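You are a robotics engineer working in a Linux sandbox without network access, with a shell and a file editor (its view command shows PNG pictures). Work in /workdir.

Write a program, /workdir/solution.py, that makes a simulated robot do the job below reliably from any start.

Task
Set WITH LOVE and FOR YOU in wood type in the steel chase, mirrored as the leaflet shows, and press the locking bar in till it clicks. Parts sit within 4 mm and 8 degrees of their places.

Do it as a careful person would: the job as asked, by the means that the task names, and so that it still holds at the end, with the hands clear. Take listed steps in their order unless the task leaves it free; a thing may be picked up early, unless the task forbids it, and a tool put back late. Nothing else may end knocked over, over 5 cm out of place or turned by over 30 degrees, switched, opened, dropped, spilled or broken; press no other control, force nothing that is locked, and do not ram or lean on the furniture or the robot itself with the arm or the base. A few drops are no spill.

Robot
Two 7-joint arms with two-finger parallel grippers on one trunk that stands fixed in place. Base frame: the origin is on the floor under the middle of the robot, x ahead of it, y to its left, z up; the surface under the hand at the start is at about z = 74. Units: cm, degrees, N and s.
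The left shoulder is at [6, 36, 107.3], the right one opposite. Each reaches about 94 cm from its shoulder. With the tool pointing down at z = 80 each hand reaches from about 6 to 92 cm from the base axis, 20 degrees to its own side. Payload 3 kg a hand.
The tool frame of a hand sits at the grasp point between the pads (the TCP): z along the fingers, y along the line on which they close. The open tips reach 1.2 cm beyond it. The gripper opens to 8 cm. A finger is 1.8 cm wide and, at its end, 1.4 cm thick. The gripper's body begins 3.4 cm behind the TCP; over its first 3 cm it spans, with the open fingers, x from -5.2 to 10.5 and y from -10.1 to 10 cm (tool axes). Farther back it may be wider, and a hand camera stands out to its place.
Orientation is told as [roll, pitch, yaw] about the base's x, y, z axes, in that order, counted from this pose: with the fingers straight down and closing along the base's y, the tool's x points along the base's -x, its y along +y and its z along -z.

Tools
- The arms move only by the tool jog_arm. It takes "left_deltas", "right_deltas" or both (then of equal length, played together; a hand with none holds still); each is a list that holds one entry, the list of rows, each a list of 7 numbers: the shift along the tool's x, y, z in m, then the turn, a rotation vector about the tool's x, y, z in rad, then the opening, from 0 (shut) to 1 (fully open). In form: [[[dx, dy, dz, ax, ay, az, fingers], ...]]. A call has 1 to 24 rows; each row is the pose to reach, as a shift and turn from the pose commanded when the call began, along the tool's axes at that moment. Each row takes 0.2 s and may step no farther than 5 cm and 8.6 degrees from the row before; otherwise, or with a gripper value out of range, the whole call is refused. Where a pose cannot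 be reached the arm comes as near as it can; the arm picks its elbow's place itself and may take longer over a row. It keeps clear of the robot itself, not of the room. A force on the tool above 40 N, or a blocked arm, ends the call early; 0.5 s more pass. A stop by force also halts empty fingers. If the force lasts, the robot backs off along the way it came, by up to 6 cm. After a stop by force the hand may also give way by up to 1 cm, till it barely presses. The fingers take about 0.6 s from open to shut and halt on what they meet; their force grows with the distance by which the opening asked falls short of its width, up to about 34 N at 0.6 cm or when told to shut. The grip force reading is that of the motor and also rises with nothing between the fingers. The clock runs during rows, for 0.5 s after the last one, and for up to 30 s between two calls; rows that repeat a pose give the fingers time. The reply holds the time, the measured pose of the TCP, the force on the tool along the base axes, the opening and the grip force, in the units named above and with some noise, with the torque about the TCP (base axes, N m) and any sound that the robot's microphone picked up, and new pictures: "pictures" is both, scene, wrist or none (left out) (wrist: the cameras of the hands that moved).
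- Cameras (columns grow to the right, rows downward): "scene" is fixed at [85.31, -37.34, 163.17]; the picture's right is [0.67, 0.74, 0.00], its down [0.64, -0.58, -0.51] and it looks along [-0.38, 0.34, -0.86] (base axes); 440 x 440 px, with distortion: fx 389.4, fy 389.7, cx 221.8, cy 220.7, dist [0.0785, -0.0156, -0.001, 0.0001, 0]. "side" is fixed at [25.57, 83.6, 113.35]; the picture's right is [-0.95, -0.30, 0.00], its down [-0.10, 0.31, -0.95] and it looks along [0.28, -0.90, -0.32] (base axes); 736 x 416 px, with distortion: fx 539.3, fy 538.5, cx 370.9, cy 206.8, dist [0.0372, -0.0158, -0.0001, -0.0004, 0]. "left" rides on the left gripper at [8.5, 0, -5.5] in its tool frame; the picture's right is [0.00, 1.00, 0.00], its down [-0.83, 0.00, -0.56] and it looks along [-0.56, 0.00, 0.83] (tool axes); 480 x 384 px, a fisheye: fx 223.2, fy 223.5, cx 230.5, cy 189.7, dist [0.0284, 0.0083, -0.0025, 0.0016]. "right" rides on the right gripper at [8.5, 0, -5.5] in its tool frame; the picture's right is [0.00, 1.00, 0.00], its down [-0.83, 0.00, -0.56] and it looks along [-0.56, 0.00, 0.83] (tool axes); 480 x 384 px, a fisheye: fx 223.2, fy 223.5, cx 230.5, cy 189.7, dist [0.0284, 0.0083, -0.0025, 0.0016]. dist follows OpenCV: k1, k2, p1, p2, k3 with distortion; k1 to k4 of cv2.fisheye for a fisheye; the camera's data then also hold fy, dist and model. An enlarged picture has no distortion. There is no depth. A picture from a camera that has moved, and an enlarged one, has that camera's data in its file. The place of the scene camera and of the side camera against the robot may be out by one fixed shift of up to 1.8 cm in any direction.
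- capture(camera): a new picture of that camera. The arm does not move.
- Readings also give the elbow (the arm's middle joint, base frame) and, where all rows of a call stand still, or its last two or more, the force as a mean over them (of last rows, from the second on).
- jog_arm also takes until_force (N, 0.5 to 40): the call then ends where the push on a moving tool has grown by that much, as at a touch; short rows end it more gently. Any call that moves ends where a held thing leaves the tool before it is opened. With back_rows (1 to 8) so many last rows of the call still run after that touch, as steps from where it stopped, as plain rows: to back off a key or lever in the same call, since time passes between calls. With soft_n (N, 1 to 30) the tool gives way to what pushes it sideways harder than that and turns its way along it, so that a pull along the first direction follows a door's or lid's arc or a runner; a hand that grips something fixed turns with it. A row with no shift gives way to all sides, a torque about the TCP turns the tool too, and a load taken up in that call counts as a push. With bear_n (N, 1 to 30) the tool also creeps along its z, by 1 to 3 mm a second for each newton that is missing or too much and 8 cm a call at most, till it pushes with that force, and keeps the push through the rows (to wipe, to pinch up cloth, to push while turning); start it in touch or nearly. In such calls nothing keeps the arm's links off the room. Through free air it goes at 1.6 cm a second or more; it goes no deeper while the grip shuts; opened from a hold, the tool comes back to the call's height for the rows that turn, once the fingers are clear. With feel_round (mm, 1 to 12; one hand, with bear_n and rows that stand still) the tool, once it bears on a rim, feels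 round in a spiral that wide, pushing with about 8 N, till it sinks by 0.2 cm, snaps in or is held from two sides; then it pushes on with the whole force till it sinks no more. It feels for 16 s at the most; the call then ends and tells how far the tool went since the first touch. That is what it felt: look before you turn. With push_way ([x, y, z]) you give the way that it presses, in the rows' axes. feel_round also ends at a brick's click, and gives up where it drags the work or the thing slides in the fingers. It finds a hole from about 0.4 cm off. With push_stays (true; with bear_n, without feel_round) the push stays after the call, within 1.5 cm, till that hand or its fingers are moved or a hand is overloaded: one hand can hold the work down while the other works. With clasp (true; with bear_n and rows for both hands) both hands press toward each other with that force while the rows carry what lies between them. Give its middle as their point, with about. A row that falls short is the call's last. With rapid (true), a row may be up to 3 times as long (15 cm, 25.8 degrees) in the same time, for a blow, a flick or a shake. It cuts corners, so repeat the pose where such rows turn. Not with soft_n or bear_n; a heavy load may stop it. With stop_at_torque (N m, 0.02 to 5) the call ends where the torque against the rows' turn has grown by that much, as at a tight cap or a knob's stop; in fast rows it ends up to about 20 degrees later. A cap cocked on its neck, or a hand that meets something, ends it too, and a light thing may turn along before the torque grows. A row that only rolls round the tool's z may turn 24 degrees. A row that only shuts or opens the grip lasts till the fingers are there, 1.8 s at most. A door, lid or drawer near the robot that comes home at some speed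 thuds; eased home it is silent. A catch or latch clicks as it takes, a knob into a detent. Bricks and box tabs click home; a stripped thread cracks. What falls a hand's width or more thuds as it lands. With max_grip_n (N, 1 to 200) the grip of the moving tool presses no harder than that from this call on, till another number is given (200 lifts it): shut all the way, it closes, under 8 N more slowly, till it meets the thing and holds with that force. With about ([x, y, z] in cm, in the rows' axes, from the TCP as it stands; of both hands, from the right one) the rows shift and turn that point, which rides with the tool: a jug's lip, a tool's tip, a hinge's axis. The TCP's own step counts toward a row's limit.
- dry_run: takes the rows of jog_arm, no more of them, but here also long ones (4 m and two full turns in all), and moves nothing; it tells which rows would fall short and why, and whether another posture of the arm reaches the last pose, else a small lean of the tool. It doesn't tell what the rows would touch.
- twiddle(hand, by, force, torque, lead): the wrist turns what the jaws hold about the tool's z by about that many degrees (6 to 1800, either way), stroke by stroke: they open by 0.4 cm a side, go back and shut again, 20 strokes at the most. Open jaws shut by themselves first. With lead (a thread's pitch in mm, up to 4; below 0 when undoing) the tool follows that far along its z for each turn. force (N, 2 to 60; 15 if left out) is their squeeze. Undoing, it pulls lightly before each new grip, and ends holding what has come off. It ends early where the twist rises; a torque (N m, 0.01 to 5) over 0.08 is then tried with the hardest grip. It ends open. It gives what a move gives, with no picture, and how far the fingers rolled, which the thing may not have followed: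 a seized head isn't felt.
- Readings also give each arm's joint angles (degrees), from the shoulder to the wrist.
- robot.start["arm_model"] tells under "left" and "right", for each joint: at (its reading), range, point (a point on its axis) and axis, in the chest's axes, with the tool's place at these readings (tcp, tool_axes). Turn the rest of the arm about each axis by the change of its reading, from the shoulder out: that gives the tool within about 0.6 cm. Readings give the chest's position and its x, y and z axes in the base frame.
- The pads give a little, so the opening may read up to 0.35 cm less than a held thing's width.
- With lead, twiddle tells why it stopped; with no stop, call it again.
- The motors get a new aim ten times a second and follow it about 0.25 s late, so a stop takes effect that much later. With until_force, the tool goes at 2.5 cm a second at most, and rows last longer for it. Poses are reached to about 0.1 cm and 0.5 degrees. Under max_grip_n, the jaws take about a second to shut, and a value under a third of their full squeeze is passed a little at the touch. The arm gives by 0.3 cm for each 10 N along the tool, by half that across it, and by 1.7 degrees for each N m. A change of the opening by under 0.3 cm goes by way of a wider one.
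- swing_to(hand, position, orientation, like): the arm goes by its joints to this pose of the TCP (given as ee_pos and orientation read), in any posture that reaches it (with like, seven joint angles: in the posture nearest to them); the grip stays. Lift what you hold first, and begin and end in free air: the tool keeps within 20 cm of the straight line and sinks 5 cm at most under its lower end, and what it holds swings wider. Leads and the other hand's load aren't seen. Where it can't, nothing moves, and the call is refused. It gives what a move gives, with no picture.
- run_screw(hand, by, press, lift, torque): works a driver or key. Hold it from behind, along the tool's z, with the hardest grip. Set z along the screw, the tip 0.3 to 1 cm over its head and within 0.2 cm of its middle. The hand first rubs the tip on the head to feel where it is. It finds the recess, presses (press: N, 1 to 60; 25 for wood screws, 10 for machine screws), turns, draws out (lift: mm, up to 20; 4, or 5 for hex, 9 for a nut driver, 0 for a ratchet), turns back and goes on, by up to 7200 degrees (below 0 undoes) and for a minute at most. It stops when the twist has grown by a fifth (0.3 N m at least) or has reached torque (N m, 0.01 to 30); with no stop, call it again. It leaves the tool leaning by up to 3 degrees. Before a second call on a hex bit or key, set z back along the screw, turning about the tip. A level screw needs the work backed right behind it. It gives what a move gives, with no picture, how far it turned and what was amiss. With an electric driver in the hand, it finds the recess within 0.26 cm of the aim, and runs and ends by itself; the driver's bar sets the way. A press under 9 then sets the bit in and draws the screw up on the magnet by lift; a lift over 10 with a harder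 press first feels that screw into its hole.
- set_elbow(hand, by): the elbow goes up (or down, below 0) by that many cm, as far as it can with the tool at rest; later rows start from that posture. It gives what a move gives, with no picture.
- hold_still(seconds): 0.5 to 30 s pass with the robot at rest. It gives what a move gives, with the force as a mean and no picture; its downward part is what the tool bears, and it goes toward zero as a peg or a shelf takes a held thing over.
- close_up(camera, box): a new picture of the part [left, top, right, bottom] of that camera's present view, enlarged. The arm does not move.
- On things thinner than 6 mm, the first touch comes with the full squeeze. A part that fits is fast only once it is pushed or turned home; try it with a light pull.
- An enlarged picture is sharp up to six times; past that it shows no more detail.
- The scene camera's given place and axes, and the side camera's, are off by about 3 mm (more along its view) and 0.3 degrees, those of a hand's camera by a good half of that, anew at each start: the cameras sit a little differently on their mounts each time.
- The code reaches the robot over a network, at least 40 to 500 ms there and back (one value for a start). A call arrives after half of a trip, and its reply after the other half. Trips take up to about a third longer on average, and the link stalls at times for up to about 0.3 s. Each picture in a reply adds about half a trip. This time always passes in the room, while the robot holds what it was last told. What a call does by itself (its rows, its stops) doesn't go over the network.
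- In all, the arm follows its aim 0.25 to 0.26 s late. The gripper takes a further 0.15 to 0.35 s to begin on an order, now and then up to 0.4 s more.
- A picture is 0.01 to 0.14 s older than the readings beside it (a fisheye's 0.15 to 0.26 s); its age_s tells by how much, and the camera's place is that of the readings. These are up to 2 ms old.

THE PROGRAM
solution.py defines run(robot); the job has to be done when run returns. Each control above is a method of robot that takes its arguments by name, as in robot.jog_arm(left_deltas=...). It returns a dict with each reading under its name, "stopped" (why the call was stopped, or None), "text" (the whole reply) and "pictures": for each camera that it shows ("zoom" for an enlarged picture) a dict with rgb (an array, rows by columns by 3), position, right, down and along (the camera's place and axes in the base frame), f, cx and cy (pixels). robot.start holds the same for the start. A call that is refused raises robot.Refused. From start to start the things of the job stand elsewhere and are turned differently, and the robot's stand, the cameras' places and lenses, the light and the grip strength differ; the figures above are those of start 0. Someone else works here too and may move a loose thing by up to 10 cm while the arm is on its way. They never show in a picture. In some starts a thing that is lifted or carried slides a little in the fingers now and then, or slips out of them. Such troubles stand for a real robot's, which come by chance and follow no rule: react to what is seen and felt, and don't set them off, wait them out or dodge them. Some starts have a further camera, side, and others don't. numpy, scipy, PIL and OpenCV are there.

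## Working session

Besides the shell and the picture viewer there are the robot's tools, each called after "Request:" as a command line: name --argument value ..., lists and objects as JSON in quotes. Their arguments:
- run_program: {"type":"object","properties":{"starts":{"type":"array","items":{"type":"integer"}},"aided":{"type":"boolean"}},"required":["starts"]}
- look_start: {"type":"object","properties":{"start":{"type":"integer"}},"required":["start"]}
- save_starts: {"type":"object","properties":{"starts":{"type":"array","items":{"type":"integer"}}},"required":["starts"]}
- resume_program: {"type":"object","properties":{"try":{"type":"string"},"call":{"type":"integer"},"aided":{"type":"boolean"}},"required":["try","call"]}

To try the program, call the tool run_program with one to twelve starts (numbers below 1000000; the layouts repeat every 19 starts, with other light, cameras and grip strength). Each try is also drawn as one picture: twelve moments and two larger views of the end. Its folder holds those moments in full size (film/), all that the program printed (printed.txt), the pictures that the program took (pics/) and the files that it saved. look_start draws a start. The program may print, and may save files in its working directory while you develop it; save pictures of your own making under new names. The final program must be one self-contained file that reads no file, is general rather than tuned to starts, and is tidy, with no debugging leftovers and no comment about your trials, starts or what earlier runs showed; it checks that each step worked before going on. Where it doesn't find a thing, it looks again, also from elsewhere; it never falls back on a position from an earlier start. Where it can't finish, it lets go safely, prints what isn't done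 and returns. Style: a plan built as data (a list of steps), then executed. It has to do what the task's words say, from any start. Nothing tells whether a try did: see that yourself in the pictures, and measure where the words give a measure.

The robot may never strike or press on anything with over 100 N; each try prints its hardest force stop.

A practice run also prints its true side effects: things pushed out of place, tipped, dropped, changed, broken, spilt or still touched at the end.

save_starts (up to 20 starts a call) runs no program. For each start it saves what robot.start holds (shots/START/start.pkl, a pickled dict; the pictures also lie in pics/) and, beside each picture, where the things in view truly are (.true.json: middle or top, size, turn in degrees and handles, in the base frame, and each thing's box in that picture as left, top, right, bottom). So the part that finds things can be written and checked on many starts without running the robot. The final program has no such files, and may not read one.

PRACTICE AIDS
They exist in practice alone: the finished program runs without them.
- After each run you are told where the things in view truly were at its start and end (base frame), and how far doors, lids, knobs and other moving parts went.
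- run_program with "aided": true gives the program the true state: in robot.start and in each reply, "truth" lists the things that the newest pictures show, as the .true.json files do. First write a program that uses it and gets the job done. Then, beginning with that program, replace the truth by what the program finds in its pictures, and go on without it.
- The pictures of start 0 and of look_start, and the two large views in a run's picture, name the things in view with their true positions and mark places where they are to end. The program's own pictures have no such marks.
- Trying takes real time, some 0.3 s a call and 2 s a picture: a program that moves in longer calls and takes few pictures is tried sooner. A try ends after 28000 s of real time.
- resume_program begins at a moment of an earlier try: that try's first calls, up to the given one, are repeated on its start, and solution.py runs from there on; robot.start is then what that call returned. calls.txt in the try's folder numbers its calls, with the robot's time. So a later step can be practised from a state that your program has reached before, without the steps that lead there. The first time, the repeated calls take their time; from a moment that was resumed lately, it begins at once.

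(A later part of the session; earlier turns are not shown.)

```bash
cd /workdir; cat src/a_base.py src/b_const.py src/c_view.py src/cc_fit.py
```

```text
"""Sets WITH LOVE and FOR YOU in wood type, mirrored, and locks the two lines in the chase.

PLAN lists the parts with their places. The hands' cameras find the chase and read every block by
its outline and its face. Each part is taken up, turned face up if need be, felt into its place and
looked at there. After a setback the robot takes stock and goes on with the first open step.
"""
import contextlib
import functools
import itertools
import re
from dataclasses import dataclass, field, replace

import cv2
import numpy as np
from scipy.optimize import linprog, minimize
from scipy.spatial.transform import Rotation

UP = np.array([0.0, 0.0, 1.0])
DOWNWARD = np.diag([-1.0, 1.0, -1.0])  # the tool's axes at orientation [0, 0, 0]


class Trouble(Exception):
    """A step did not work out; the text says how."""


def turn(axis, degrees):
    return Rotation.from_euler(axis, degrees, degrees=True).as_matrix()


def from_rotvec(vector):
    return Rotation.from_rotvec(vector).as_matrix()


def to_rotvec(matrix):
    return Rotation.from_matrix(matrix).as_rotvec()


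def angle_between(a, b):
    """The turn in degrees that takes one set of axes to the other."""
    return np.degrees(np.arccos(np.clip((np.sum(a * b) - 1) / 2, -1, 1)))


def least_turn(a, b):
    """The smallest rotation that takes one direction to another."""
    return Rotation.align_vectors([b], [a])[0].as_matrix()


def nearest_axis(axes, direction):
    both = np.hstack([axes, -axes])
    return both[:, np.argmax(direction @ both)]


def wrap(degrees):
    return (degrees + 180) % 360 - 180


def heading(vector):
    return np.degrees(np.arctan2(vector[1], vector[0]))


def unit(vector):
    return vector / np.linalg.norm(vector, axis=-1, keepdims=True)


def tool_axes(yaw, lean=0.0):
    """Fingers down at this yaw; a lean above zero raises the hand's camera."""
    return turn('z', yaw) @ DOWNWARD @ turn('y', lean)


@dataclass
class Pose:
    p: np.ndarray
    R: np.ndarray = field(default_factory=lambda: np.eye(3))

    def __matmul__(self, other):
        return Pose(self.p + self.R @ other.p, self.R @ other.R)

    def inverse(self):
        return Pose(-self.R.T @ self.p, self.R.T)

    def out(self, points):
        """Points of this frame, told in the outer frame."""
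        return np.asarray(points, float) @ self.R.T + self.p

    def into(self, points):
        """Points of the outer frame, told in this frame."""
        return (np.asarray(points, float) - self.p) @ self.R

    def shifted(self, by):
        return Pose(self.p + by, self.R)

    def raised(self, by):
        return self.shifted(UP * by)

    def backed(self, by):
        """A tool pose drawn back along its fingers."""
        return self.shifted(-self.R[:, 2] * by)


def box_corners(half):
    return np.array(list(itertools.product((-1, 1), repeat=3))) * half


# ---------------------------------------------------------------- the hand and the parts, in cm

TIP = 1.22           # the fingertips reach this far beyond the TCP
FINGER_WIDTH = 1.8
FINGER_THICKNESS = 1.4
FULL_OPENING = 8.0
WRIST = 21.0         # behind the TCP
REACH = (26, 82)     # from the shoulder to the wrist
GIVE = np.array([0.015, 0.015, 0.03])  # of the arm, for each newton along the tool's axes

# The chase's frame: origin in the middle, level with the top of its walls; x across the lines.
CHASE_INSIDE = np.array([4.42, 9.29])  # half sides
CHASE_WALL = 1.23
CHASE_DEPTH = 0.9
NOTCH_X, NOTCH_HALF, NOTCH_DEPTH = -0.94, 0.84, 0.72
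MAT_BELOW, TABLE_BELOW = 1.2, 2.1      # under the top of the chase's walls
LEAFLET_HALF = np.array([16.0, 22.5, 8.0])  # up the sheet, across it, and into its stand

SPACING_BAR, LOCKING_BAR = 'spacing bar', 'locking bar'
BARS = {SPACING_BAR: ('brown', (19.9, 1.6, 1.2)), LOCKING_BAR: ('green', (18.4, 1.8, 1.2))}
KNOB_WIDTH, KNOB_HEIGHT = 1.6, 2.0
KNOB_MIDDLE = 2.0  # of its head, over the middle of the bar

TABLE_HEIGHT = 74.0  # roughly
FAR_LINE, NEAR_LINE, LOCKING_X = 1.34, -3.08, 3.4
FAR_PLAY = (-0.2, 1.7)  # the far line is set with room for the fingers, and pushed home at the end
BELOW_RIM = 0.75     # a part that is less high over the bed has entered its slot
CHASE_ERROR = 0.04   # the most by which its edges may typically miss the model's
MOST_SETBACKS = 6    # at one step
SAFE_MARGIN = 16.0   # a block that falls this far from the table's edge stays on the table
HOVER = 6.0          # the hand looks at a thing from this far over its hold

# Where the left hand stands to look, from the chase: offset, yaw and lean. The right is mirrored.
CHASE_STATIONS = [((-13, 12, 22), 0, 0), ((-3, 0, 13), 10, 10), ((0, 2, 14), 90, 0),
                  ((-1, 0, 16), 90, 30), ((0, 0, 12), 170, 0)]
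SURVEY_STATIONS = [((-16, 20, 22), 0), ((-5, 32, 22), 90), ((4, 22, 22), 170)]
PROOF_STATIONS = [(3, 0, 0), (-1, -5, 90)]  # x, y from the blocks that are looked at, and yaw
# Where the TCP may stand, in the tool's axes, from a block that is studied.
STUDY_OFFSETS = np.array([(3, 0, -7), (0, 0, -8), (3, 0, -12), (-2, 0, -12), (0, 0, -18)], float)


# ---------------------------------------------------------------- pictures

CUT_SCALE = 30  # pixels to the cm in a cutout

# Each material as margins that are all above zero where a pixel has its colour. red and yellow
# are log(R/G) and log(G/B), dark is minus the log brightness, all counted from the mat's colour.
MATERIALS = {
    'wood': lambda red, yellow, dark: (8 * (red + yellow - 0.2 - 0.2 * np.clip(dark, -0.45, 0)),
                                       10 * (yellow - 1.15 * red + 0.03), 15 * (red + 0.01),
                                       3 * (1.7 - dark)),
    'brown': lambda red, yellow, dark: (10 * (red - 0.14), 10 * (1.15 * red - 0.03 - yellow),
                                        15 * yellow, 5 * (0.55 - red)),
    'green': lambda red, yellow, dark: (10 * (yellow - red - 0.13), 10 * (-red - 0.11)),
    'brass': lambda red, yellow, dark: (5 * (yellow - 0.42), 10 * (red + 0.05)),
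    'red': lambda red, yellow, dark: (3 * (red - 0.55), 3 * (red - 2.5 * yellow - 0.3)),
    'ink': lambda red, yellow, dark: (3 * (dark - 0.55), 4 * (0.25 - red - yellow)),
}
BLENDS = {'face': ('ink', 'red'), 'coloured': ('wood', 'brown', 'green', 'red')}
# The two colour channels whose difference steps up at the border of a material.
CHANNELS = {'wood': (1, 2), 'brown': (0, 1), 'green': (1, 0)}


@dataclass
class Eye:
    """What has been learnt about a hand's camera."""
    mount: Pose                      # as given, in the tool's frame
    error: Pose = field(default_factory=lambda: Pose(np.zeros(3)))
    tint: np.ndarray = field(default_factory=lambda: np.zeros(3))  # log colour of the mat


def camera_pose(picture):
    axes = np.stack([picture['right'], picture['down'], picture['along']], axis=1)
    return Pose(np.array(picture['position'], float), Rotation.from_matrix(axes).as_matrix())


def behind_hand(lens, points, opening):
    """Whether the fingers or the palm hide points from the lens, all in the tool's frame."""
    ray, hidden = points - lens, False
    for x in (1.1, -1.1):
        share = (lens[0] - x) / np.maximum(-ray[..., 0], 1e-6)
        out = np.abs(lens[1] + ray[..., 1] * share) - opening / 2
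        up = TIP - (lens[2] + ray[..., 2] * share)
        finger = (up > -0.3) & (out > -0.15) & (out < FINGER_THICKNESS + 0.4 + 0.4 * up)
        hidden = hidden | (share < 1) & (finger | (up > 3.9) & (x > 0))
    return hidden


class View:
    """A picture of a hand's camera, with its geometry and its colour maps."""

    def __init__(self, picture, eye, opening, given=None):
        self.rgb = np.asarray(picture['rgb'])
        self.eye, self.opening = eye, opening
        self.given = given or camera_pose(picture)
        self.tool = self.given @ eye.mount.inverse()
        self.focal = np.array([picture['f'], picture.get('fy', picture['f'])])
        self.centre = np.array([picture['cx'], picture['cy']])
        self.fisheye = picture['dist'] if picture.get('model') == 'fisheye' else None
        self.size = np.array(self.rgb.shape[1::-1])
        self.maps = {}

    @property
    def pose(self):
        return self.given @ self.eye.error

    def sharpness(self, point):
        """Pixels to the cm at a point."""
        return self.focal[0] / np.linalg.norm(point - self.pose.p, axis=-1)

    def project(self, points):
        local = self.pose.into(points)
        across, depth = local[..., :2], local[..., 2:]
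        if self.fisheye is None:
            return self.centre + self.focal * across / np.maximum(depth, 1e-3)
        radius = np.linalg.norm(across, axis=-1, keepdims=True) + 1e-9
        angle = np.arctan2(radius, depth)
        bent = angle * np.polyval([*self.fisheye[::-1], 1], angle ** 2)
        return self.centre + self.focal * across * bent / radius

    def shows(self, points):
        """Whether points lie in the picture, clear of the hand."""
        pixels = self.project(points)
        inside = np.all((pixels > 1) & (pixels < self.size - 2), axis=-1)
        if self.fisheye is not None:
            inside &= np.linalg.norm(pixels - self.centre, axis=-1) < 1.1 * self.focal[0]
        return inside & ~behind_hand(self.eye.mount.p, self.tool.into(points), self.opening)

    def paint(self, image, outlines, value):
        loops = [np.round(self.project(loop).clip(-2000, 2000) * 16).astype(np.int32)
                 for loop in outlines]
        cv2.fillPoly(image, loops, value, shift=4)

    def paint_solid(self, image, corners, value):
        pixels = np.round(self.project(corners).clip(-2000, 2000) * 16).astype(np.int32)
        cv2.fillConvexPoly(image, cv2.convexHull(pixels), value, shift=4)

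    def cover(self, things, rim=1):
        """A mask of the pixels that these things take, with a rim of so many pixels."""
        image = np.zeros(self.size[::-1], np.uint8)
        for thing in things:
            for pose, half in thing.boxes():
                corners = pose.out(box_corners(half))
                if self.pose.into(corners)[:, 2].min() > 0:
                    self.paint_solid(image, corners, 1)
        return cv2.dilate(image, np.ones((2 * rim + 1, 2 * rim + 1)))

    def sample(self, image, points):
        """Values of an image of this view at a two-dimensional array of points."""
        pixels = self.project(points).astype(np.float32)
        return cv2.remap(image, pixels, None, cv2.INTER_LINEAR, borderMode=cv2.BORDER_REPLICATE)

    def map(self, name):
        """How much each pixel looks like this material, from 0 to 1."""
        if name not in self.maps:
            self.maps[name] = self.judge(name)
        return self.maps[name]

    def judge(self, name):
        if name in BLENDS:
            return np.max([self.map(part) for part in BLENDS[name]], axis=0)
        smooth = cv2.GaussianBlur(self.rgb.astype(np.float32), (0, 0), 0.7)
        logs = np.log(smooth + 6) - self.eye.tint.astype(np.float32)
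        dark = -logs.mean(axis=2)
        if name == 'dark':  # not bounded: minus the brightness, that of the mat being 1
            return -np.exp(-dark)
        red, yellow = logs[..., 0] - logs[..., 1], logs[..., 1] - logs[..., 2]
        red = np.where(smooth[..., 0] > 250, np.maximum(red, yellow / 2), red)  # cut off in a gleam
        margins = MATERIALS[name](red, yellow, dark)
        rough = np.clip(0.5 + np.min(margins, axis=0), 0, 1)
        if self.fisheye is not None or name not in CHANNELS:
            return rough
        # Blur leaves a border half way up the step in colour.
        square, mask = np.ones((5, 5)), (rough > 0.5).astype(np.uint8)
        step = np.subtract(*(np.exp(logs[..., k]) for k in CHANNELS[name]))
        low, high = cv2.erode(step, square), cv2.dilate(step, square)
        border = (step - low) / np.maximum(high - low, 0.04)
        return np.where(cv2.erode(mask, square), 1, border * cv2.dilate(mask, np.ones((3, 3))))


class Cutout(View):
    """The part of a view round a point, as a camera aimed there would show it."""

    def __init__(self, view, point, radius):
        camera, side = view.pose, int(2 * radius * CUT_SCALE)
        distance = np.linalg.norm(point - camera.p)
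        along = (point - camera.p) / distance
        right = unit(np.cross(camera.R[:, 1], along))
        self.given = Pose(camera.p, np.stack([right, np.cross(along, right), along], axis=1))
        self.eye, self.fisheye, self.maps = Eye(None, tint=view.eye.tint), None, {}
        self.focal = np.full(2, CUT_SCALE * distance)
        self.centre, self.size = np.full(2, (side - 1) / 2), np.full(2, side)
        cells = side // 2
        half = (side / 2) * (1 - 1 / cells) / CUT_SCALE
        sheet = level_grid((0, 0), (half, half), distance, 2 * half / (cells - 1))
        sheet = self.given.out(sheet.swapaxes(0, 1))
        pixels = cv2.resize(view.project(sheet).astype(np.float32), (2 * side, 2 * side))
        self.rgb = cv2.resize(cv2.remap(view.rgb, pixels, None, cv2.INTER_LINEAR), (side, side),
                              interpolation=cv2.INTER_AREA)
        self.usable = cv2.resize(view.shows(sheet).astype(np.float32), (side, side)) > 0.99

    @property
    def pose(self):
        return self.given

    def shows(self, points):
        pixels = np.round(self.project(points)).astype(int)
        inside = np.all((pixels > 1) & (pixels < self.size - 2), axis=-1)
        pixels = pixels.clip(0, self.size - 1)
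        return inside & self.usable[pixels[..., 1], pixels[..., 0]]


def level_grid(centre, half, z, step):
    """Points of a level plane; x runs along the first index and y along the second."""
    xs, ys = (c + np.arange(-h, h + step / 2, step) for c, h in zip(centre, half))
    return np.stack([*np.meshgrid(xs, ys, indexing='ij'), np.full((len(xs), len(ys)), z)], -1)


def patches(mask, grid):
    """The points of a grid, grouped by the connected parts of a mask."""
    count, labels = cv2.connectedComponents(mask.astype(np.uint8))
    return [grid[labels == k] for k in range(1, count)]


def morph(mask, operation, width):
    disc = cv2.getStructuringElement(cv2.MORPH_ELLIPSE, (width, width))
    return cv2.morphologyEx(mask.astype(np.uint8), operation, disc) > 0


def seen_share(views, grid, test):
    """For each point, the share of the views showing it in which it passes a test."""
    shown = np.array([view.shows(grid) for view in views])
    passed = np.array([test(view) for view in views])
    return (shown * passed).sum(0) / np.maximum(shown.sum(0), 1)


# ---------------------------------------------------------------- fitting models to edges

def edge(start, end, out, facing, spacing, trim=0.08):
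    """Rows of point, tangent, the way out of the material, and two ways that face the viewer."""
    start, end = np.array(start, float), np.array(end, float)
    count = max(1, round(np.linalg.norm(end - start) / spacing))
    shares = trim + (1 - 2 * trim) * (np.arange(count) + 0.5) / count
    tangent = unit(end - start)
    return [[start + s * (end - start), tangent, out, *facing] for s in shares]


@functools.cache
def unit_box_edges(counts):
    rows, axes = [], np.eye(3)
    for a, b, c in itertools.permutations(range(3)):
        for seen, hidden in itertools.product((axes[a], -axes[a]), (axes[b], -axes[b])):
            rows += edge(seen + hidden - axes[c], seen + hidden + axes[c], hidden,
                         (seen, -hidden), 2 / counts[c])
    return np.array(rows, float)


def box_edges(half):
    """Edges of a box; each counts where it is a part of the outline."""
    rows = unit_box_edges(tuple(np.round(6 * half ** 0.6).astype(int))).copy()
    rows[:, 0] *= half
    return rows


def outline_points(view, pose, edges):
    """The points of a model's edges that a view shows as borders, and the ways across them."""
    points = pose.out(edges[:, 0])
    tangent, out, first, second = (edges[:, k] @ pose.R.T for k in range(1, 5))
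    sight = unit(view.pose.p - points)
    used = (np.sum(first * sight, 1) > 0.02) & (np.sum(second * sight, 1) > 0)
    used &= view.shows(points)
    across = unit(np.cross(tangent[used], sight[used]))
    return points[used], across * np.where(np.sum(across * out[used], 1) < 0, -1, 1)[:, None]


def probe(view, material, pose, edges, reach):
    """Looks across a model's edges for the material's border.

    Gives the edge points, the directions looked along and how far off the border was found."""
    points, across = outline_points(view, pose, edges)
    if not len(points):
        return points, across, np.zeros(0)
    step = max(0.6 / view.sharpness(pose.p), reach / 20)
    offsets = step * np.arange(-int(reach / step) - 3, int(reach / step) + 4)
    values = view.sample(view.map(material), points[:, None] + offsets[:, None] * across[:, None])
    drop, offsets = values[:, :-4] - values[:, 4:], offsets[2:-2]
    best = np.argmax(drop / (1 + (offsets / reach) ** 2), axis=1)
    peak = drop[np.arange(len(best)), best]
    near = np.abs(np.arange(len(offsets)) - best[:, None]) <= 3
    weights = near * np.maximum(drop - 0.5 * peak[:, None], 0) + 1e-9
    found = peak > (0.1 if material == 'dark' else 0.25)
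    return points[found], across[found], (weights @ offsets / weights.sum(1))[found]


def robust_solve(rows, gaps, prior_rows, prior_gaps, scale):
    """Least squares in which far-off edge points count little. Priors come ready weighted."""
    step = np.zeros(prior_rows.shape[1])
    for widen in (3, 1.5, 1):
        weights = 1 / (1 + ((gaps - rows @ step) / (scale * widen)) ** 2) / (3 * scale) ** 2
        step = np.linalg.solve(rows.T @ (rows * weights[:, None]) + prior_rows.T @ prior_rows,
                               rows.T @ (gaps * weights) + prior_rows.T @ prior_gaps)
    return step


def motion_rows(points, across, centre):
    return np.hstack([across, np.cross(points - centre, across)])


def moved(pose, step):
    return Pose(pose.p + step[:3], from_rotvec(step[3:6]) @ pose.R)


def resting(floor, slack):
    """A prior that lays a box flat on a floor, to within slack."""
    def prior(pose, half):
        k = np.argmax(np.abs(pose.R[2]))
        tilt = np.cross(pose.R[:, k] * np.sign(pose.R[2, k]), UP)
        rows = np.zeros((3, 9))
        rows[0, 2], rows[0, 6 + k], rows[1, 3], rows[2, 4] = 1, -1, 1, 1
        return rows / slack, np.array([floor + half[k] - pose.p[2], tilt[0], tilt[1]]) / slack
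    return prior


def near(anchor, shifts, turns, axes=np.eye(3)):
    """A prior that keeps a box by an anchor: within so many cm along and degrees about axes."""
    weights = np.kron(np.eye(2), axes.T) / np.r_[shifts, np.radians(turns)][:, None]

    def prior(pose, _):
        gaps = np.r_[anchor.p - pose.p, to_rotvec(anchor.R @ pose.R.T)]
        return np.hstack([weights, np.zeros((6, 3))]), weights @ gaps
    return prior


def fit_box(views, material, pose, half, reaches, prior=None, play=0.0, edges=None):
    """Fits a box to the borders of a material; its half sides may change by about play."""
    usual = half
    for reach in reaches:
        outline = box_edges(half) if edges is None else edges
        points, across, gaps = map(np.concatenate, zip(
            *(probe(view, material, pose, outline, reach) for view in views)))
        local = pose.into(points)
        growth = np.sign(local) * (np.abs(local) > half - 1e-6) * (across @ pose.R)
        spread = np.r_[[0.6] * 3, [0.6 / half.max()] * 3, play + np.full(3, 1e-5)]
        priors, pulls = np.diag(1 / spread), np.r_[np.zeros(6), usual - half] / spread
        if prior:
            rows, wanted = prior(pose, half)
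            priors, pulls = np.vstack([priors, rows]), np.r_[pulls, wanted]
        step = robust_solve(np.hstack([motion_rows(points, across, pose.p), growth]), gaps,
                            priors, pulls, reach / 5)
        pose, half = moved(pose, step), np.clip(half + step[6:], 0.55 * usual, 1.6 * usual)
    return pose, half
```

```bash
cd /workdir; cat src/j_ways.py src/k_work.py
```

```text
# ---------------------------------------------------------------- ways to take hold and put down

@dataclass
class Carry:
    hand: Hand
    thing: object
    hold: Pose       # the tool in the thing's frame, as it lies
    load: Pose       # the thing in the tool's frame, once the fingers have shut
    target: Pose     # where the thing goes
    opening: float = FULL_OPENING
    aside: object = 0.0  # how far beside the target it is first brought

    @property
    def take(self):
        return self.thing.pose @ self.hold

    @property
    def leave(self):
        return self.target @ self.load.inverse()

    def stops(self):
        """The poses that the hand has to reach, in their order."""
        hover, over = away(self.take, HOVER), self.leave.raised(HOVER - 1.5)
        return [hover, self.take, hover, over.shifted(self.aside), over, self.leave]


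def look_alikes(thing):
    """The turns of a thing's own frame after which it looks the same."""
    flips = [np.eye(3), turn('z', 180), turn('x', 180), turn('y', 180)]
    return flips[:4 if thing.sort == SPACE else 2 if thing.sort in (*BARS, 'I', 'O') else 1]


def axes_closing_along(direction, lean=0.0):
    """The tool as upright as this closing direction allows, then leaned."""
    down = unit(direction * direction[2] - UP)
    return np.stack([np.cross(direction, down), direction, down], axis=1) @ turn('y', lean)


def away(tool, by):
    """A tool pose lifted in the plane of its pads."""
    return tool.shifted(-axes_closing_along(tool.R[:, 1])[:, 2] * by)


def width_along(thing, closing):
    """How wide a thing is for fingers that close along a direction of its own frame."""
    return KNOB_WIDTH if thing.sort == LOCKING_BAR else 2 * np.abs(closing) @ thing.half


def fit_fingers(bench, carry, slack=0.0):
    """Finds an opening with which the hand gets to its hold. Tells whether there is one."""
    take, thing = carry.take, carry.thing
    width = width_along(thing, carry.hold.R[:, 1])
    if abs(take.R[2, 1]) > 0.55 or width > FULL_OPENING - 2 or not carry.hand.may_reach(take):
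        return False
    if box_distance(take.out(hand_points(round(width + 0.4, 1))), thing.pose, thing.half).min() < 0:
        return False
    for margin, wanted in ((1.6, 0.15), (1.0, 0.15), (0.6, 0.1), (0.45, 0.05)):
        points = hand_points(round(width + margin, 1))
        if all(bench.room(away(take, by).out(points), thing) > wanted - slack + 0.05 * by
               for by in (0, 1, 2.5, HOVER)):
            carry.opening = width + margin
            return True
    return False


def setting_carries(bench, hands, thing, step):
    """The carries that take a thing straight to its place in the chase, the best first."""
    targets = step.places(bench.chase, thing)
    for hand, (along, high, yaw), target in itertools.product(hands, step.holds(), targets):
        leave = bench.chase @ Pose(np.array([step.x, step.y, high - CHASE_DEPTH]) + along,
                                   tool_axes(yaw))
        carry = Carry(hand, thing, target.inverse() @ leave, leave.inverse() @ target, target,
                      aside=bench.chase.R[:, 0] * step.aside)
        if carry.take.R[2, 2] < -0.8 and hand.may_reach(leave) and fit_fingers(bench, carry):
            yield carry


def free_spots(bench, thing):
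    """Points of the mat with room round them and well inside the table, the best first."""
    spots = bench.mat.pose.out(level_grid((0, 0), bench.mat.half[:2] - 3, bench.mat.half[2], 1.5))
    spots = spots.reshape(-1, 3)
    room = np.min([box_distance(spots + UP * 0.5, *box)
                   for other in chase_walls(bench.chase) + bench.others(thing) + bench.lumps
                   for box in other.boxes()], axis=0)
    room = np.minimum(room, box_distance(spots, bench.leaflet.pose, bench.leaflet.half) - 9)
    score = (np.minimum(room, 5.5) + 0.3 * np.minimum(bench.margin(spots), SAFE_MARGIN)
             - 0.05 * np.linalg.norm(spots - thing.pose.p, axis=1))
    return spots[[k for k in np.argsort(-score) if room[k] > 2.5][:60:4]]


def free_holds(thing, flip):
    """Holds on a thing as cost, closing direction, and the leans to take it and to leave it."""
    axes = thing.pose.R
    directions = [(0.0, axes[:, k] * sign) for k in range(3) for sign in (1, -1)]
    if flip:
        leans = [(-35, 50), (-30, 50), (-25, 50), (-20, 50), (-35, 40), (-15, 55)]
        options = [(abs(abs(a - b) - 82) / 10, a, b)
                   for pair in leans for a, b in (pair, pair[::-1])]
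    else:
        options = [(abs(lean) / 15, lean, lean) for lean in (0, -15, 15, -30, 30, 45)]
        for yaw in range(0, 360, 10):
            direction = turn('z', yaw)[:, 0]
            askew = np.degrees(np.arccos(min(1, direction @ nearest_axis(axes, direction))))
            directions.append((1 + askew / 6, direction))
    if thing.sort == LOCKING_BAR:
        directions = directions[:2]
    holds = [(cost + more, direction, *leans) for cost, direction in directions
             for more, *leans in options if abs(direction[2]) < 0.55]
    return sorted(holds, key=lambda hold: hold[0])


def staging_carries(bench, hands, thing, flip):
    """The carries that take a thing to a free spot; with flip they turn its face upward."""
    grip = UP * KNOB_MIDDLE * (thing.sort == LOCKING_BAR)
    repeats = 0 if flip else thing.stagings  # each of them tries another spot and heading
    spots = np.roll(free_spots(bench, thing), -repeats, axis=0)
    for (_, closing, first, last), hand in itertools.product(free_holds(thing, flip), hands):
        squared = least_turn(nearest_axis(thing.pose.R, closing), closing) @ thing.pose.R
        take_axes = axes_closing_along(closing, first)
        in_hand = take_axes.T @ squared
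        tipped = tool_axes(0, last) @ in_hand
        righting = least_turn(nearest_axis(tipped, UP), UP)
        rise = (righting @ tipped)[2, 2]
        if flip and (abs(rise) if thing.sort == SPACE else rise) < squared[2, 2] + 0.5:
            continue
        if not flip:
            tipped = righting @ tipped
        for back in (0.5, 0.8, 1.1, 1.35, np.abs(in_hand[2]) @ thing.half + TIP - 0.55)[:5 - flip]:
            take = Pose(thing.pose.out(grip), take_axes).backed(back)
            load = Pose(UP * back - in_hand @ grip, in_hand)
            carry = Carry(hand, thing, thing.pose.inverse() @ take, load, None)
            if fit_fingers(bench, carry) and fit_landing(bench, carry, tipped, spots, 70 * repeats):
                yield carry
                break


def fit_landing(bench, carry, axes, spots, ahead=0):
    """Finds a spot and a yaw at which to put a thing down. Tells whether there are any."""
    hand, height = carry.hand, np.abs(axes[2]) @ carry.thing.half
    points = hand_points(round(carry.opening + 0.6, 1))
    spine = np.linspace(-1, 1, 15)[:, None] * (carry.thing.half[0], 0, 0)
    yaws = sorted(range(0, 360, 20), key=lambda yaw: abs(wrap(heading(axes[:, 1]) + yaw - ahead)))
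    for spot, yaw in itertools.product(spots, yaws):
        carry.target = Pose(spot + UP * height, turn('z', yaw) @ axes)
        leave = carry.leave
        if leave.out(points)[:, 2].min() < spot[2] + 0.2:
            return False
        easy = abs(hand.twist(leave)) < 120 and hand.may_reach(leave.shifted((-4, 0, 4)))
        if easy and all(bench.room(part, carry.thing) > wanted for part, wanted in (
                (leave.out(points), 0.19), (leave.out(points[points[:, 2] < -1]), 0.5),
                (carry.target.out(spine) * (1, 1, 0) + UP * (spot[2] + 2), 1.95))):
            return True
    return False


def free_shifts(bench, thing):
    """Shifts of a thing that lead over a free and level floor. A bar only goes sideways."""
    body = thing.pose.out(list(itertools.product(
        *(np.linspace(-half, half, int(4 * half) + 2) for half in thing.half))))
    body[:, 2] = thing.pose.p[2]
    wanted = np.clip(bench.room(body, thing) - 0.02, 0, 0.3)
    yaws = heading(thing.pose.R[:, 1]) + np.arange(0, 360, 180 if thing.sort in BARS else 20)
    for far, yaw in itertools.product((2, 2.5, 3.5, 1.5, 1, 0.6), yaws):
        way = turn('z', yaw)[:, 0] * far
        swept = np.vstack([body + way * share for share in np.linspace(0.2, 1, 5)])
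        swept = swept[box_distance(swept, thing.pose, thing.half) > 0.1]
        on_table = bench.margin(thing.pose.p + way) > thing.half[1] + 0.5
        if on_table and np.ptp(bench.floor(swept)) == 0 and bench.room(swept, thing) > wanted:
            yield way


def ways_to_draw(bench, hands, thing, bar_step):
    """The free shifts after which the spacing bar can be laid, or a block be brought out."""
    rest = replace(bench, things=bench.others(thing))
    for way in free_shifts(bench, thing):
        drawn = replace(thing, pose=thing.pose.shifted(way))
        if any(setting_carries(rest, hands, drawn, bar_step) if thing.sort in BARS
               else staging_carries(rest, hands, drawn, False)):
            yield way


def bearing_poses(bench, hand, thing, way):
    """Poses in which the shut fingers can bear on a thing to draw it this way, the best first."""
    top, rated = thing.pose.p + UP * (np.abs(thing.pose.R[2]) @ thing.half + TIP), []
    for ahead, yaw in itertools.product((0, 0.4, 0.8), range(0, 360, 90)):
        pose = Pose(top + unit(way) * ahead, tool_axes(heading(way) + yaw))
        room = min(bench.room(pose.out(hand_points(0)) + way * share, thing, most=0.4)
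                   for share in (0, 0.5, 1))
        if room > 0.1:
            rated.append((ahead / 3 + yaw % 180 / 900 + abs(hand.twist(pose)) / 2000 - room, pose))
    return [pose for _, pose in sorted(rated, key=lambda pair: pair[0])]


# ---------------------------------------------------------------- getting about and looking

class Looker:
    """Moves the hands safely and keeps the knowledge of the bench up to date."""

    def __init__(self, robot):
        self.sounds = []
        self.hands = [Hand(robot, name, self.sounds) for name in ('left', 'right')]
        self.left, self.right = self.hands
        self.bench = None

    def hands_for(self, point):
        """Both hands, the one that has the point at the easier distance first."""
        return sorted(self.hands, key=lambda hand: abs(np.linalg.norm(point - hand.shoulder) - 55))

    def room(self, hand, pose):
        points = hand_points(round(max(hand.width, hand.opening), 1))
        if hand.load:
            points = np.vstack([points, hand.load.pose.out(box_corners(hand.load.half))])
        return self.bench.room(pose.out(points))

    def routes(self, hand, goal):
        """Ways to a pose: straight, higher up and further in, and by the chase's corners."""
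        start = hand.aim
        yield [goal]
        for back, height in itertools.product((0, 5, 10, 20), (8, 14)):
            level = self.bench.chase.p[2] + height
            rise, fall = (end.raised(max(0, level - end.p[2])) for end in (start, goal))
            inward = self.bench.chase.R @ (-back, 0, 0)
            yield [rise.shifted(inward), fall.shifted(inward), goal]
            yield [rise, rise.shifted(inward), fall.shifted(inward), fall, goal]
        straight, corners = [start, *hand.path(start, [goal])], []
        for point in self.bench.chase.out(box_corners(np.r_[CHASE_INSIDE + 4, 0])[::2]):
            point[2] = max(start.p[2], goal.p[2])
            nearest = min(straight, key=lambda pose: np.linalg.norm(pose.p - point))
            corners.append(Pose(point, nearest.R))
        corners = list(filter(hand.may_reach, corners))
        detours = [[*way, goal] for count in (1, 2)
                   for way in itertools.permutations(corners, count)]
        yield from sorted(detours, key=lambda way: len(hand.path(start, way, 2.0)))

    def is_careless(self, hand, route):
        """Whether the load would go over the blocks in the chase, or toward the table's edge."""
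        if not hand.load:
            return False
        track = np.array([pose.out(hand.load.pose.p) for pose in hand.path(hand.aim, route, 2.0)])
        blocks = [thing.pose.p for thing in self.bench.in_chase() if thing.sort in SORTS]
        offsets = track[:, None] - np.reshape(blocks, (-1, 3))
        off_type = np.linalg.norm(offsets[..., :2], axis=-1).min(axis=1, initial=3.5)
        off_edge = np.minimum(self.bench.margin(track), SAFE_MARGIN - 4)
        return any(gaps.min() < gaps[[0, -1]].min() - 0.8 for gaps in (off_type, off_edge))

    def travel(self, hand, goal):
        """Takes a hand to a pose, clear of everything."""
        wanted = min(1.5, self.room(hand, hand.aim), self.room(hand, goal)) - 0.1
        free, spare = itertools.tee(
            route for route in self.routes(hand, goal)
            if all(self.room(hand, pose) > wanted for pose in hand.path(hand.aim, route, 2.5)))
        good = (route for route in free if not self.is_careless(hand, route)
                and (len(route) == 1 or hand.can_follow(route)))
        route = next(itertools.chain(good, spare), None)
        if not route:
            raise Trouble(f'the {hand.name} hand has no free way')
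        hand.move(*route)

    def park(self, hand):
        """Takes a hand out of the way, and its arm back to the usual posture."""
        try:
            if np.linalg.norm(hand.aim.p - hand.park.p) > 2:
                self.travel(hand, hand.park)
            if hand.is_contorted(32):
                hand.swing_to_park()
        except OutOfReach:
            for shift in ((-3, 0, 6), (0, 0, 6), (-3, 0, 0)) * 3:
                if self.bench.room(hand.aim.out(hand_points(FULL_OPENING)), most=12) < 12:
                    with contextlib.suppress(OutOfReach):
                        hand.move(hand.aim.shifted(shift))
            hand.swing_to_park()

    def make_ready(self, hand):
        """Gives a hand the bench to itself."""
        for each in self.hands:
            if each is not hand or each.is_contorted() and not each.load:
                self.park(each)

    def reaches(self, hand, goals):
        """Whether a hand can go through these poses, if need be by way of its park."""
        self.make_ready(hand)
        verdict = hand.try_out(goals)
        if 'another posture' in verdict and not hand.is_fresh:
            self.park(hand)
            hand.swing_to_park()
            verdict = hand.try_out(goals)
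        return 'fall short' not in verdict

    def stand_at(self, hand, poses):
        """Takes a hand to the first of these poses that is free. Tells whether one was."""
        free = (pose for pose in poses if hand.may_reach(pose) and self.room(hand, pose) > 1.5)
        for pose in itertools.islice(free, 6):
            if self.reaches(hand, [pose]):
                self.travel(hand, pose)
                return True
        return False

    def stand_by_chase(self, hand, offset, yaw, lean=0):
        """Stands at an offset from the chase, mirrored for the right hand, or further back."""
        x, y, z = offset
        return self.stand_at(hand, (self.bench.chase @ Pose(
            np.array([x - back, y * hand.side, z]), tool_axes(-hand.side * yaw, lean))
            for back in (0, 3, 6, 10)))

    def find_fixtures(self):
        """Finds the chase and the leaflet from well in front of them."""
        hand, views, chase = self.right, [], None
        self.left.move(self.left.park)
        for y, height in ((20, -6), (48, -6), (34, 2), (6, -2)):
            hand.move(Pose(hand.shoulder + (32, y, height), tool_axes(0, -33)))
            views.append(hand.capture())
            chase = chase or spot_chase(views[-1], TABLE_HEIGHT + TABLE_BELOW)
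            if chase and len(views) > 1:
                hand.eye.tint = mat_colour(views[0], chase)
                leaflet = find_leaflet(views, chase)
                if leaflet:
                    self.bench = Bench(chase, leaflet)
                    return
        raise Trouble('the chase and the leaflet were not found')

    def chase_views(self, hand):
        """Views of the chase from all round."""
        bench, views = self.bench, []
        corners = box_corners(np.r_[CHASE_INSIDE + CHASE_WALL + 1, 0])
        hand.opening = FULL_OPENING
        for station in CHASE_STATIONS:
            if self.stand_by_chase(hand, *station):
                if not views:
                    view = hand.capture()
                    if not bench.mat or not shows_chase(view, bench.chase, bench.things):
                        bench.move_chase(spot_chase(view, bench.chase.p[2]) or bench.chase)
                    if not bench.mat:
                        hand.eye.tint = mat_colour(view, bench.chase)
                views.append(hand.zoom(bench.chase.out(corners)))
        if not views:
            raise Trouble('the chase is out of sight')
        return views

    def measure_chase(self):
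        """Measures the empty chase with both hands, and with it how their cameras really sit."""
        bench = self.bench
        views = self.chase_views(self.right) + self.chase_views(self.left)
        bench.chase = align_chase(views, bench.chase, [])
        rim = self.touch_bed(self.left) + CHASE_DEPTH
        seen, error = fit_chase(views, bench.chase.raised(rim - bench.chase.p[2]), [], True)
        if error >= CHASE_ERROR:
            raise Trouble('the chase could not be measured')
        bench.chase = seen

    def check_chase(self):
        """Finds out whether the chase has moved, and where to. Gives the views of it."""
        bench, was = self.bench, self.bench.chase
        views = self.chase_views(self.right) + self.chase_views(self.left)
        aligned = align_chase(views, bench.chase, bench.things)
        for start in [was, aligned] if bench.in_chase() else [aligned]:
            bench.move_chase(start)
            seen, error = fit_chase(views, start, bench.things)
            has_moved = np.linalg.norm(seen.p - was.p) > 0.1 or angle_between(seen.R, was.R) > 0.3
            if error < CHASE_ERROR and not has_moved:
                break
        bench.move_chase(seen if error < CHASE_ERROR and has_moved else was)
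        return views

    def touch_bed(self, hand):
        """The height of the chase's bed, as felt by the shut fingers."""
        over = self.bench.chase @ Pose(UP * (TIP + 3), tool_axes(-90 * hand.side))
        hand.opening = 0
        self.travel(hand, over)
        if not hand.feel(over.raised(-6), step=0.12):
            raise Trouble('the bed of the chase was not felt')
        hand.jog([hand.aim] * 4, bear_n=2)
        height = hand.pose.p[2] - TIP
        hand.move(over)
        return height

    def zoom_on_strangers(self, hand, view):
        """Enlarged pictures of the unknown wood on the hand's side of the table."""
        def span(points):
            return np.ptp(view.project(points), axis=0).max()

        groups = []
        for part in self.bench.strange_wood(view):
            if self.bench.chase.into(part)[:, 1].mean() * hand.side < -3:
                continue
            around = part.mean(axis=0) + box_corners(np.r_[np.ptp(part, axis=0)[:2] / 2 + 0.7, 1.3])
            group = min(groups, key=lambda group: span(np.vstack([*group, around])), default=None)
            if group and span(np.vstack([*group, around])) < 110:
                group.append(around)
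            else:
                groups.append([around])
        return [hand.zoom(np.vstack(group)) for group in groups]

    def survey(self, outward=0):
        """Looks over the whole table, and closely at whatever is new on it.

        The hands stand so many cm further out than usual, and are turned accordingly."""
        bench, wide, sharp = self.bench, [], []
        for hand in sorted(self.hands, key=lambda hand: -np.linalg.norm(hand.aim.p - hand.park.p)):
            hand.opening = FULL_OPENING
            for offset, yaw in SURVEY_STATIONS:
                if self.stand_by_chase(hand, np.add(offset, (0, outward, 0)), yaw - 2 * outward):
                    wide.append(hand.capture())
                    bench.forget_missing(wide[-1])
                    sharp += self.zoom_on_strangers(hand, wide[-1])
        if not bench.mat:
            bench.mat, bench.table = find_mat_and_table(wide, bench.chase)
        bench.lumps, known = [], list(bench.things)
        bench.add_bars(wide)
        bench.add_blocks(wide, sharp, bench.grid())
        doubtful = [thing for thing in bench.things if thing not in known and thing.sort not in BARS
                    and (thing.rivals or thing.pose.R[2, 2] < 0.99 or thing in bench.in_chase())]
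        for thing in sorted(doubtful + bench.lumps, key=lambda thing: thing.pose.p[1]):
            if thing in bench.things + bench.lumps:
                self.study(thing)

    def study(self, thing):
        """Looks at a block from four sides and makes it out anew. Gives what it found there."""
        bench, point = self.bench, thing.pose.p
        hand, views = self.hands_for(point)[0], []
        hand.opening = FULL_OPENING
        for side in sorted((-128, -43, 43, 128), reverse=hand.twist(hand.aim) > 0):
            poses = (Pose(point, tool_axes(hand.easy_yaw(point) + side + aside)) @ Pose(offset)
                     for offset, aside in itertools.product(STUDY_OFFSETS, (0, 20, -20)))
            if self.stand_at(hand, poses):
                views.append(hand.zoom(point + box_corners(np.array([3.8, 3.8, 1.5]))))
        if len(views) < 2:
            return []
        bench.things = bench.others(thing)
        known = len(bench.things)
        bench.lumps = [lump for lump in bench.lumps if np.linalg.norm(lump.pose.p - point) > 2]
        bench.add_blocks(views, views, bench.grid(point, (2.5, 2.5)))
        for block in bench.things[known:]:
            block.is_studied = True
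        return bench.things[known:]

    def close_views(self, hand, thing):
        """Enlarged pictures of a thing from where the hand is."""
        if thing.sort not in BARS:
            return [hand.zoom(thing.pose.out(box_corners(thing.half + 1.2)))]
        parts = thing.pose.out(np.outer((-1, 0, 1), (thing.half[0] - 2, 0, 0)))
        return [hand.zoom(part + box_corners(np.array([2.8, 2.8, 1.0])))
                for part in parts[hand.expected_view(hand.pose).shows(parts)]]

    def confirm(self, hand, thing):
        """Measures a thing again from close by. Tells whether it is what it was taken for."""
        views = self.close_views(hand, thing)
        if not self.bench.measure(thing, views):
            self.bench.things.remove(thing)
            raise Trouble(f'the {thing.sort} is not where it was')
        if thing.sort in BARS or thing.is_studied or self.bench.is_seated(thing):
            return True
        return not thing.is_misread(self.bench.isolate(views, thing))

    def inspect_form(self):
        """Measures every block in the chase again, and forgets those that aren't to be seen."""
        bench = self.bench
        due = [thing for thing in bench.in_chase() if thing.sort in SORTS] or bench.in_chase()
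        hand = self.hands_for(bench.chase.p)[0]
        hand.opening = FULL_OPENING
        for (x, aside, yaw), y in itertools.product(PROOF_STATIONS, (-6, 0, 6)):
            close = [thing for thing in due if abs(bench.chase.into(thing.pose.p)[1] - y) < 3.5]
            if close and self.stand_by_chase(hand, (x, y * hand.side + aside, 9), yaw):
                due = [thing for thing in due if thing not in close
                       or not bench.measure(thing, self.close_views(hand, thing))]
        bench.things = [thing for thing in bench.things if thing not in due]

    def look_in_hand(self, hand):
        """Measures how the load sits between the pads."""
        held = hand.held()
        views = self.bench.isolate(self.close_views(hand, held), held)
        play, reaches = 0.25, (0.4, 0.2, 0.1, 0.1)
        leeway = (0.3, 0.02, 0.05), (0.1, 1, 0.3 if held.sort == SPACING_BAR else 0.1)
        if held.sort == LOCKING_BAR:  # its round knob may turn, and slide a good way, in the hold
            play, reaches, leeway = 0.7, (0.8, 0.6, *reaches), ((0.3, 0.05, 0.3), (0.2, 1, 5))
        found = views and held.fitted(views, reaches, near(held.pose, *leeway, hand.pose.R))
        if (not found or found.misfit(views) > held.most_misfit
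                or np.linalg.norm(found.pose.p - held.pose.p) > play):
            raise Trouble(f'the {held.sort} has slid in the fingers')
        hand.load.pose = hand.pose.inverse() @ found.pose
```

```bash
cd /workdir; cat dbg.py | head -60; cat runs/0[23]*/log.txt | grep -o -i "heard.*" | sed 's/[0-9.]\+//g' | cut -c1-60 | sort | uniq -c | sort -rn | head -20
```

```text
# ---- development wrapper
import pickle as _pk, time as _tm, traceback as _tb, base64 as _b64, zlib as _zl
np.set_printoptions(precision=2, suppress=True, linewidth=200)
_S = dict(n=0, t=0.0, rec=[], log=None, setter=None, depth=0)
def LOG(*a):
    if _S['log'] is None: _S['log'] = open('log.txt', 'w')
    print(f"[{_S['n']:4d} {_S['t']:6.1f}]" + ' ' * _S['depth'], *a, file=_S['log'], flush=True)
def _plain(o):
    if isinstance(o, Hand): return {'__c': 'HandState', **{k: _plain(v) for k, v in o.__dict__.items() if k in ('aim', 'opening', 'load', 'eye', 'name')}}
    if isinstance(o, (Pose, Slab, Bar, Block, Bench, Eye)): return {'__c': type(o).__name__, **{k: _plain(v) for k, v in o.__dict__.items()}}
    if isinstance(o, (list, tuple)): return type(o)(_plain(v) for v in o)
    return o
def _rich(o):
    if isinstance(o, dict) and '__c' in o:
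        d = {k: _rich(v) for k, v in o.items() if k != '__c'}
        if o['__c'] == 'HandState': return d
        x = object.__new__(globals()[o['__c']]); x.__dict__.update(d); return x
    if isinstance(o, (list, tuple)): return type(o)(_rich(v) for v in o)
    return o
def _d(o):
    if isinstance(o, (Block, Bar)):
        R = o.pose.R
        return f"{o.sort}@{o.pose.p} tilt{np.degrees(np.arccos(np.clip(R[2,2],-1,1))):.0f} yaw{heading(R[:,0]):.1f}" + (' riv' + ','.join(r.sort + f'({r.pose.R[:,2]@R[:,2]:.0f})' for r in o.rivals) if getattr(o, 'rivals', 0) else '')
    if isinstance(o, Slab): return f'slab@{o.pose.p} {o.half} x{o.pose.R[:,0]}'
    if isinstance(o, Pose): return f'{o.p} yaw{heading(o.R[:,1])-90:.1f} lean{np.degrees(np.arcsin(np.clip(o.R[2,0],-1,1))):.1f} roll{np.degrees(np.arcsin(np.clip(o.R[2,1],-1,1))):.1f}'
    if isinstance(o, Hand): return o.name
    if isinstance(o, Step): return o.sort
    if isinstance(o, Carry): return f'{o.hand.name} {_d(o.thing)} take {_d(o.take)} open{o.opening:.1f} leave {_d(o.leave)}'
    if isinstance(o, (list, tuple)): return '[' + '; '.join(map(_d, o[:6])) + ']'
    if isinstance(o, (View,)): return 'view'
    return str(o)[:60]
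class _Proxy:
    def __init__(s, r): s.r = r; s.start = r.start; s.Refused = r.Refused
    def __getattr__(s, name):
        def call(**kw):
            _S['n'] += 1
            rep = getattr(s.r, name)(**kw)
            _S['t'] = rep.get('t', _S['t'])
            _S['rec'].append((name, kw, {**rep, 'pictures': {k: {a: b for a, b in v.items() if a != 'rgb'} for k, v in rep.get('pictures', {}).items()}}))
            snd = [l for l in rep['text'].split('\n') if any(w in l.lower() for w in ('sound', 'click', 'thud', 'heard'))]
            if snd: LOG('SOUND', snd)
            if name == 'jog_arm' and (rep['stopped'] or len(kw) > 1):
                h = 'left' if 'left_deltas' in kw else 'right'
                LOG('  jog', {k: v for k, v in kw.items() if 'deltas' not in k}, np.array(rep[h + '_ee_pos']), np.array(rep[h + '_orientation']), 'F', np.array(rep[h + '_wrist_force']), 'w', rep[h + '_gripper_width'], (rep['stopped'] or '')[:90])
            if name == 'dry_run' and 'fall short' in rep['text']: LOG('  dry', rep['text'][:200].replace('\n', ' '))
            return rep
        return call
def _wrap(cls, name, after=None):
    f = getattr(cls, name)
    def g(self, *a, **k):
        LOG('>', name, *map(_d, a)); _S['depth'] += 1
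        try: r = f(self, *a, **k)
        except Trouble as e: _S['depth'] -= 1; LOG('!', name, e); raise
        _S['depth'] -= 1
        if after: after(self, r, *a)
        return r
    setattr(cls, name, g)
def _things(self, *a):
    for t in self.bench.things + self.bench.lumps:
        if t not in _S.get('seen', []): LOG('    ', _d(t))
     82 heard: snap']
     51 heard: pop']
      2 heard: thud']
```

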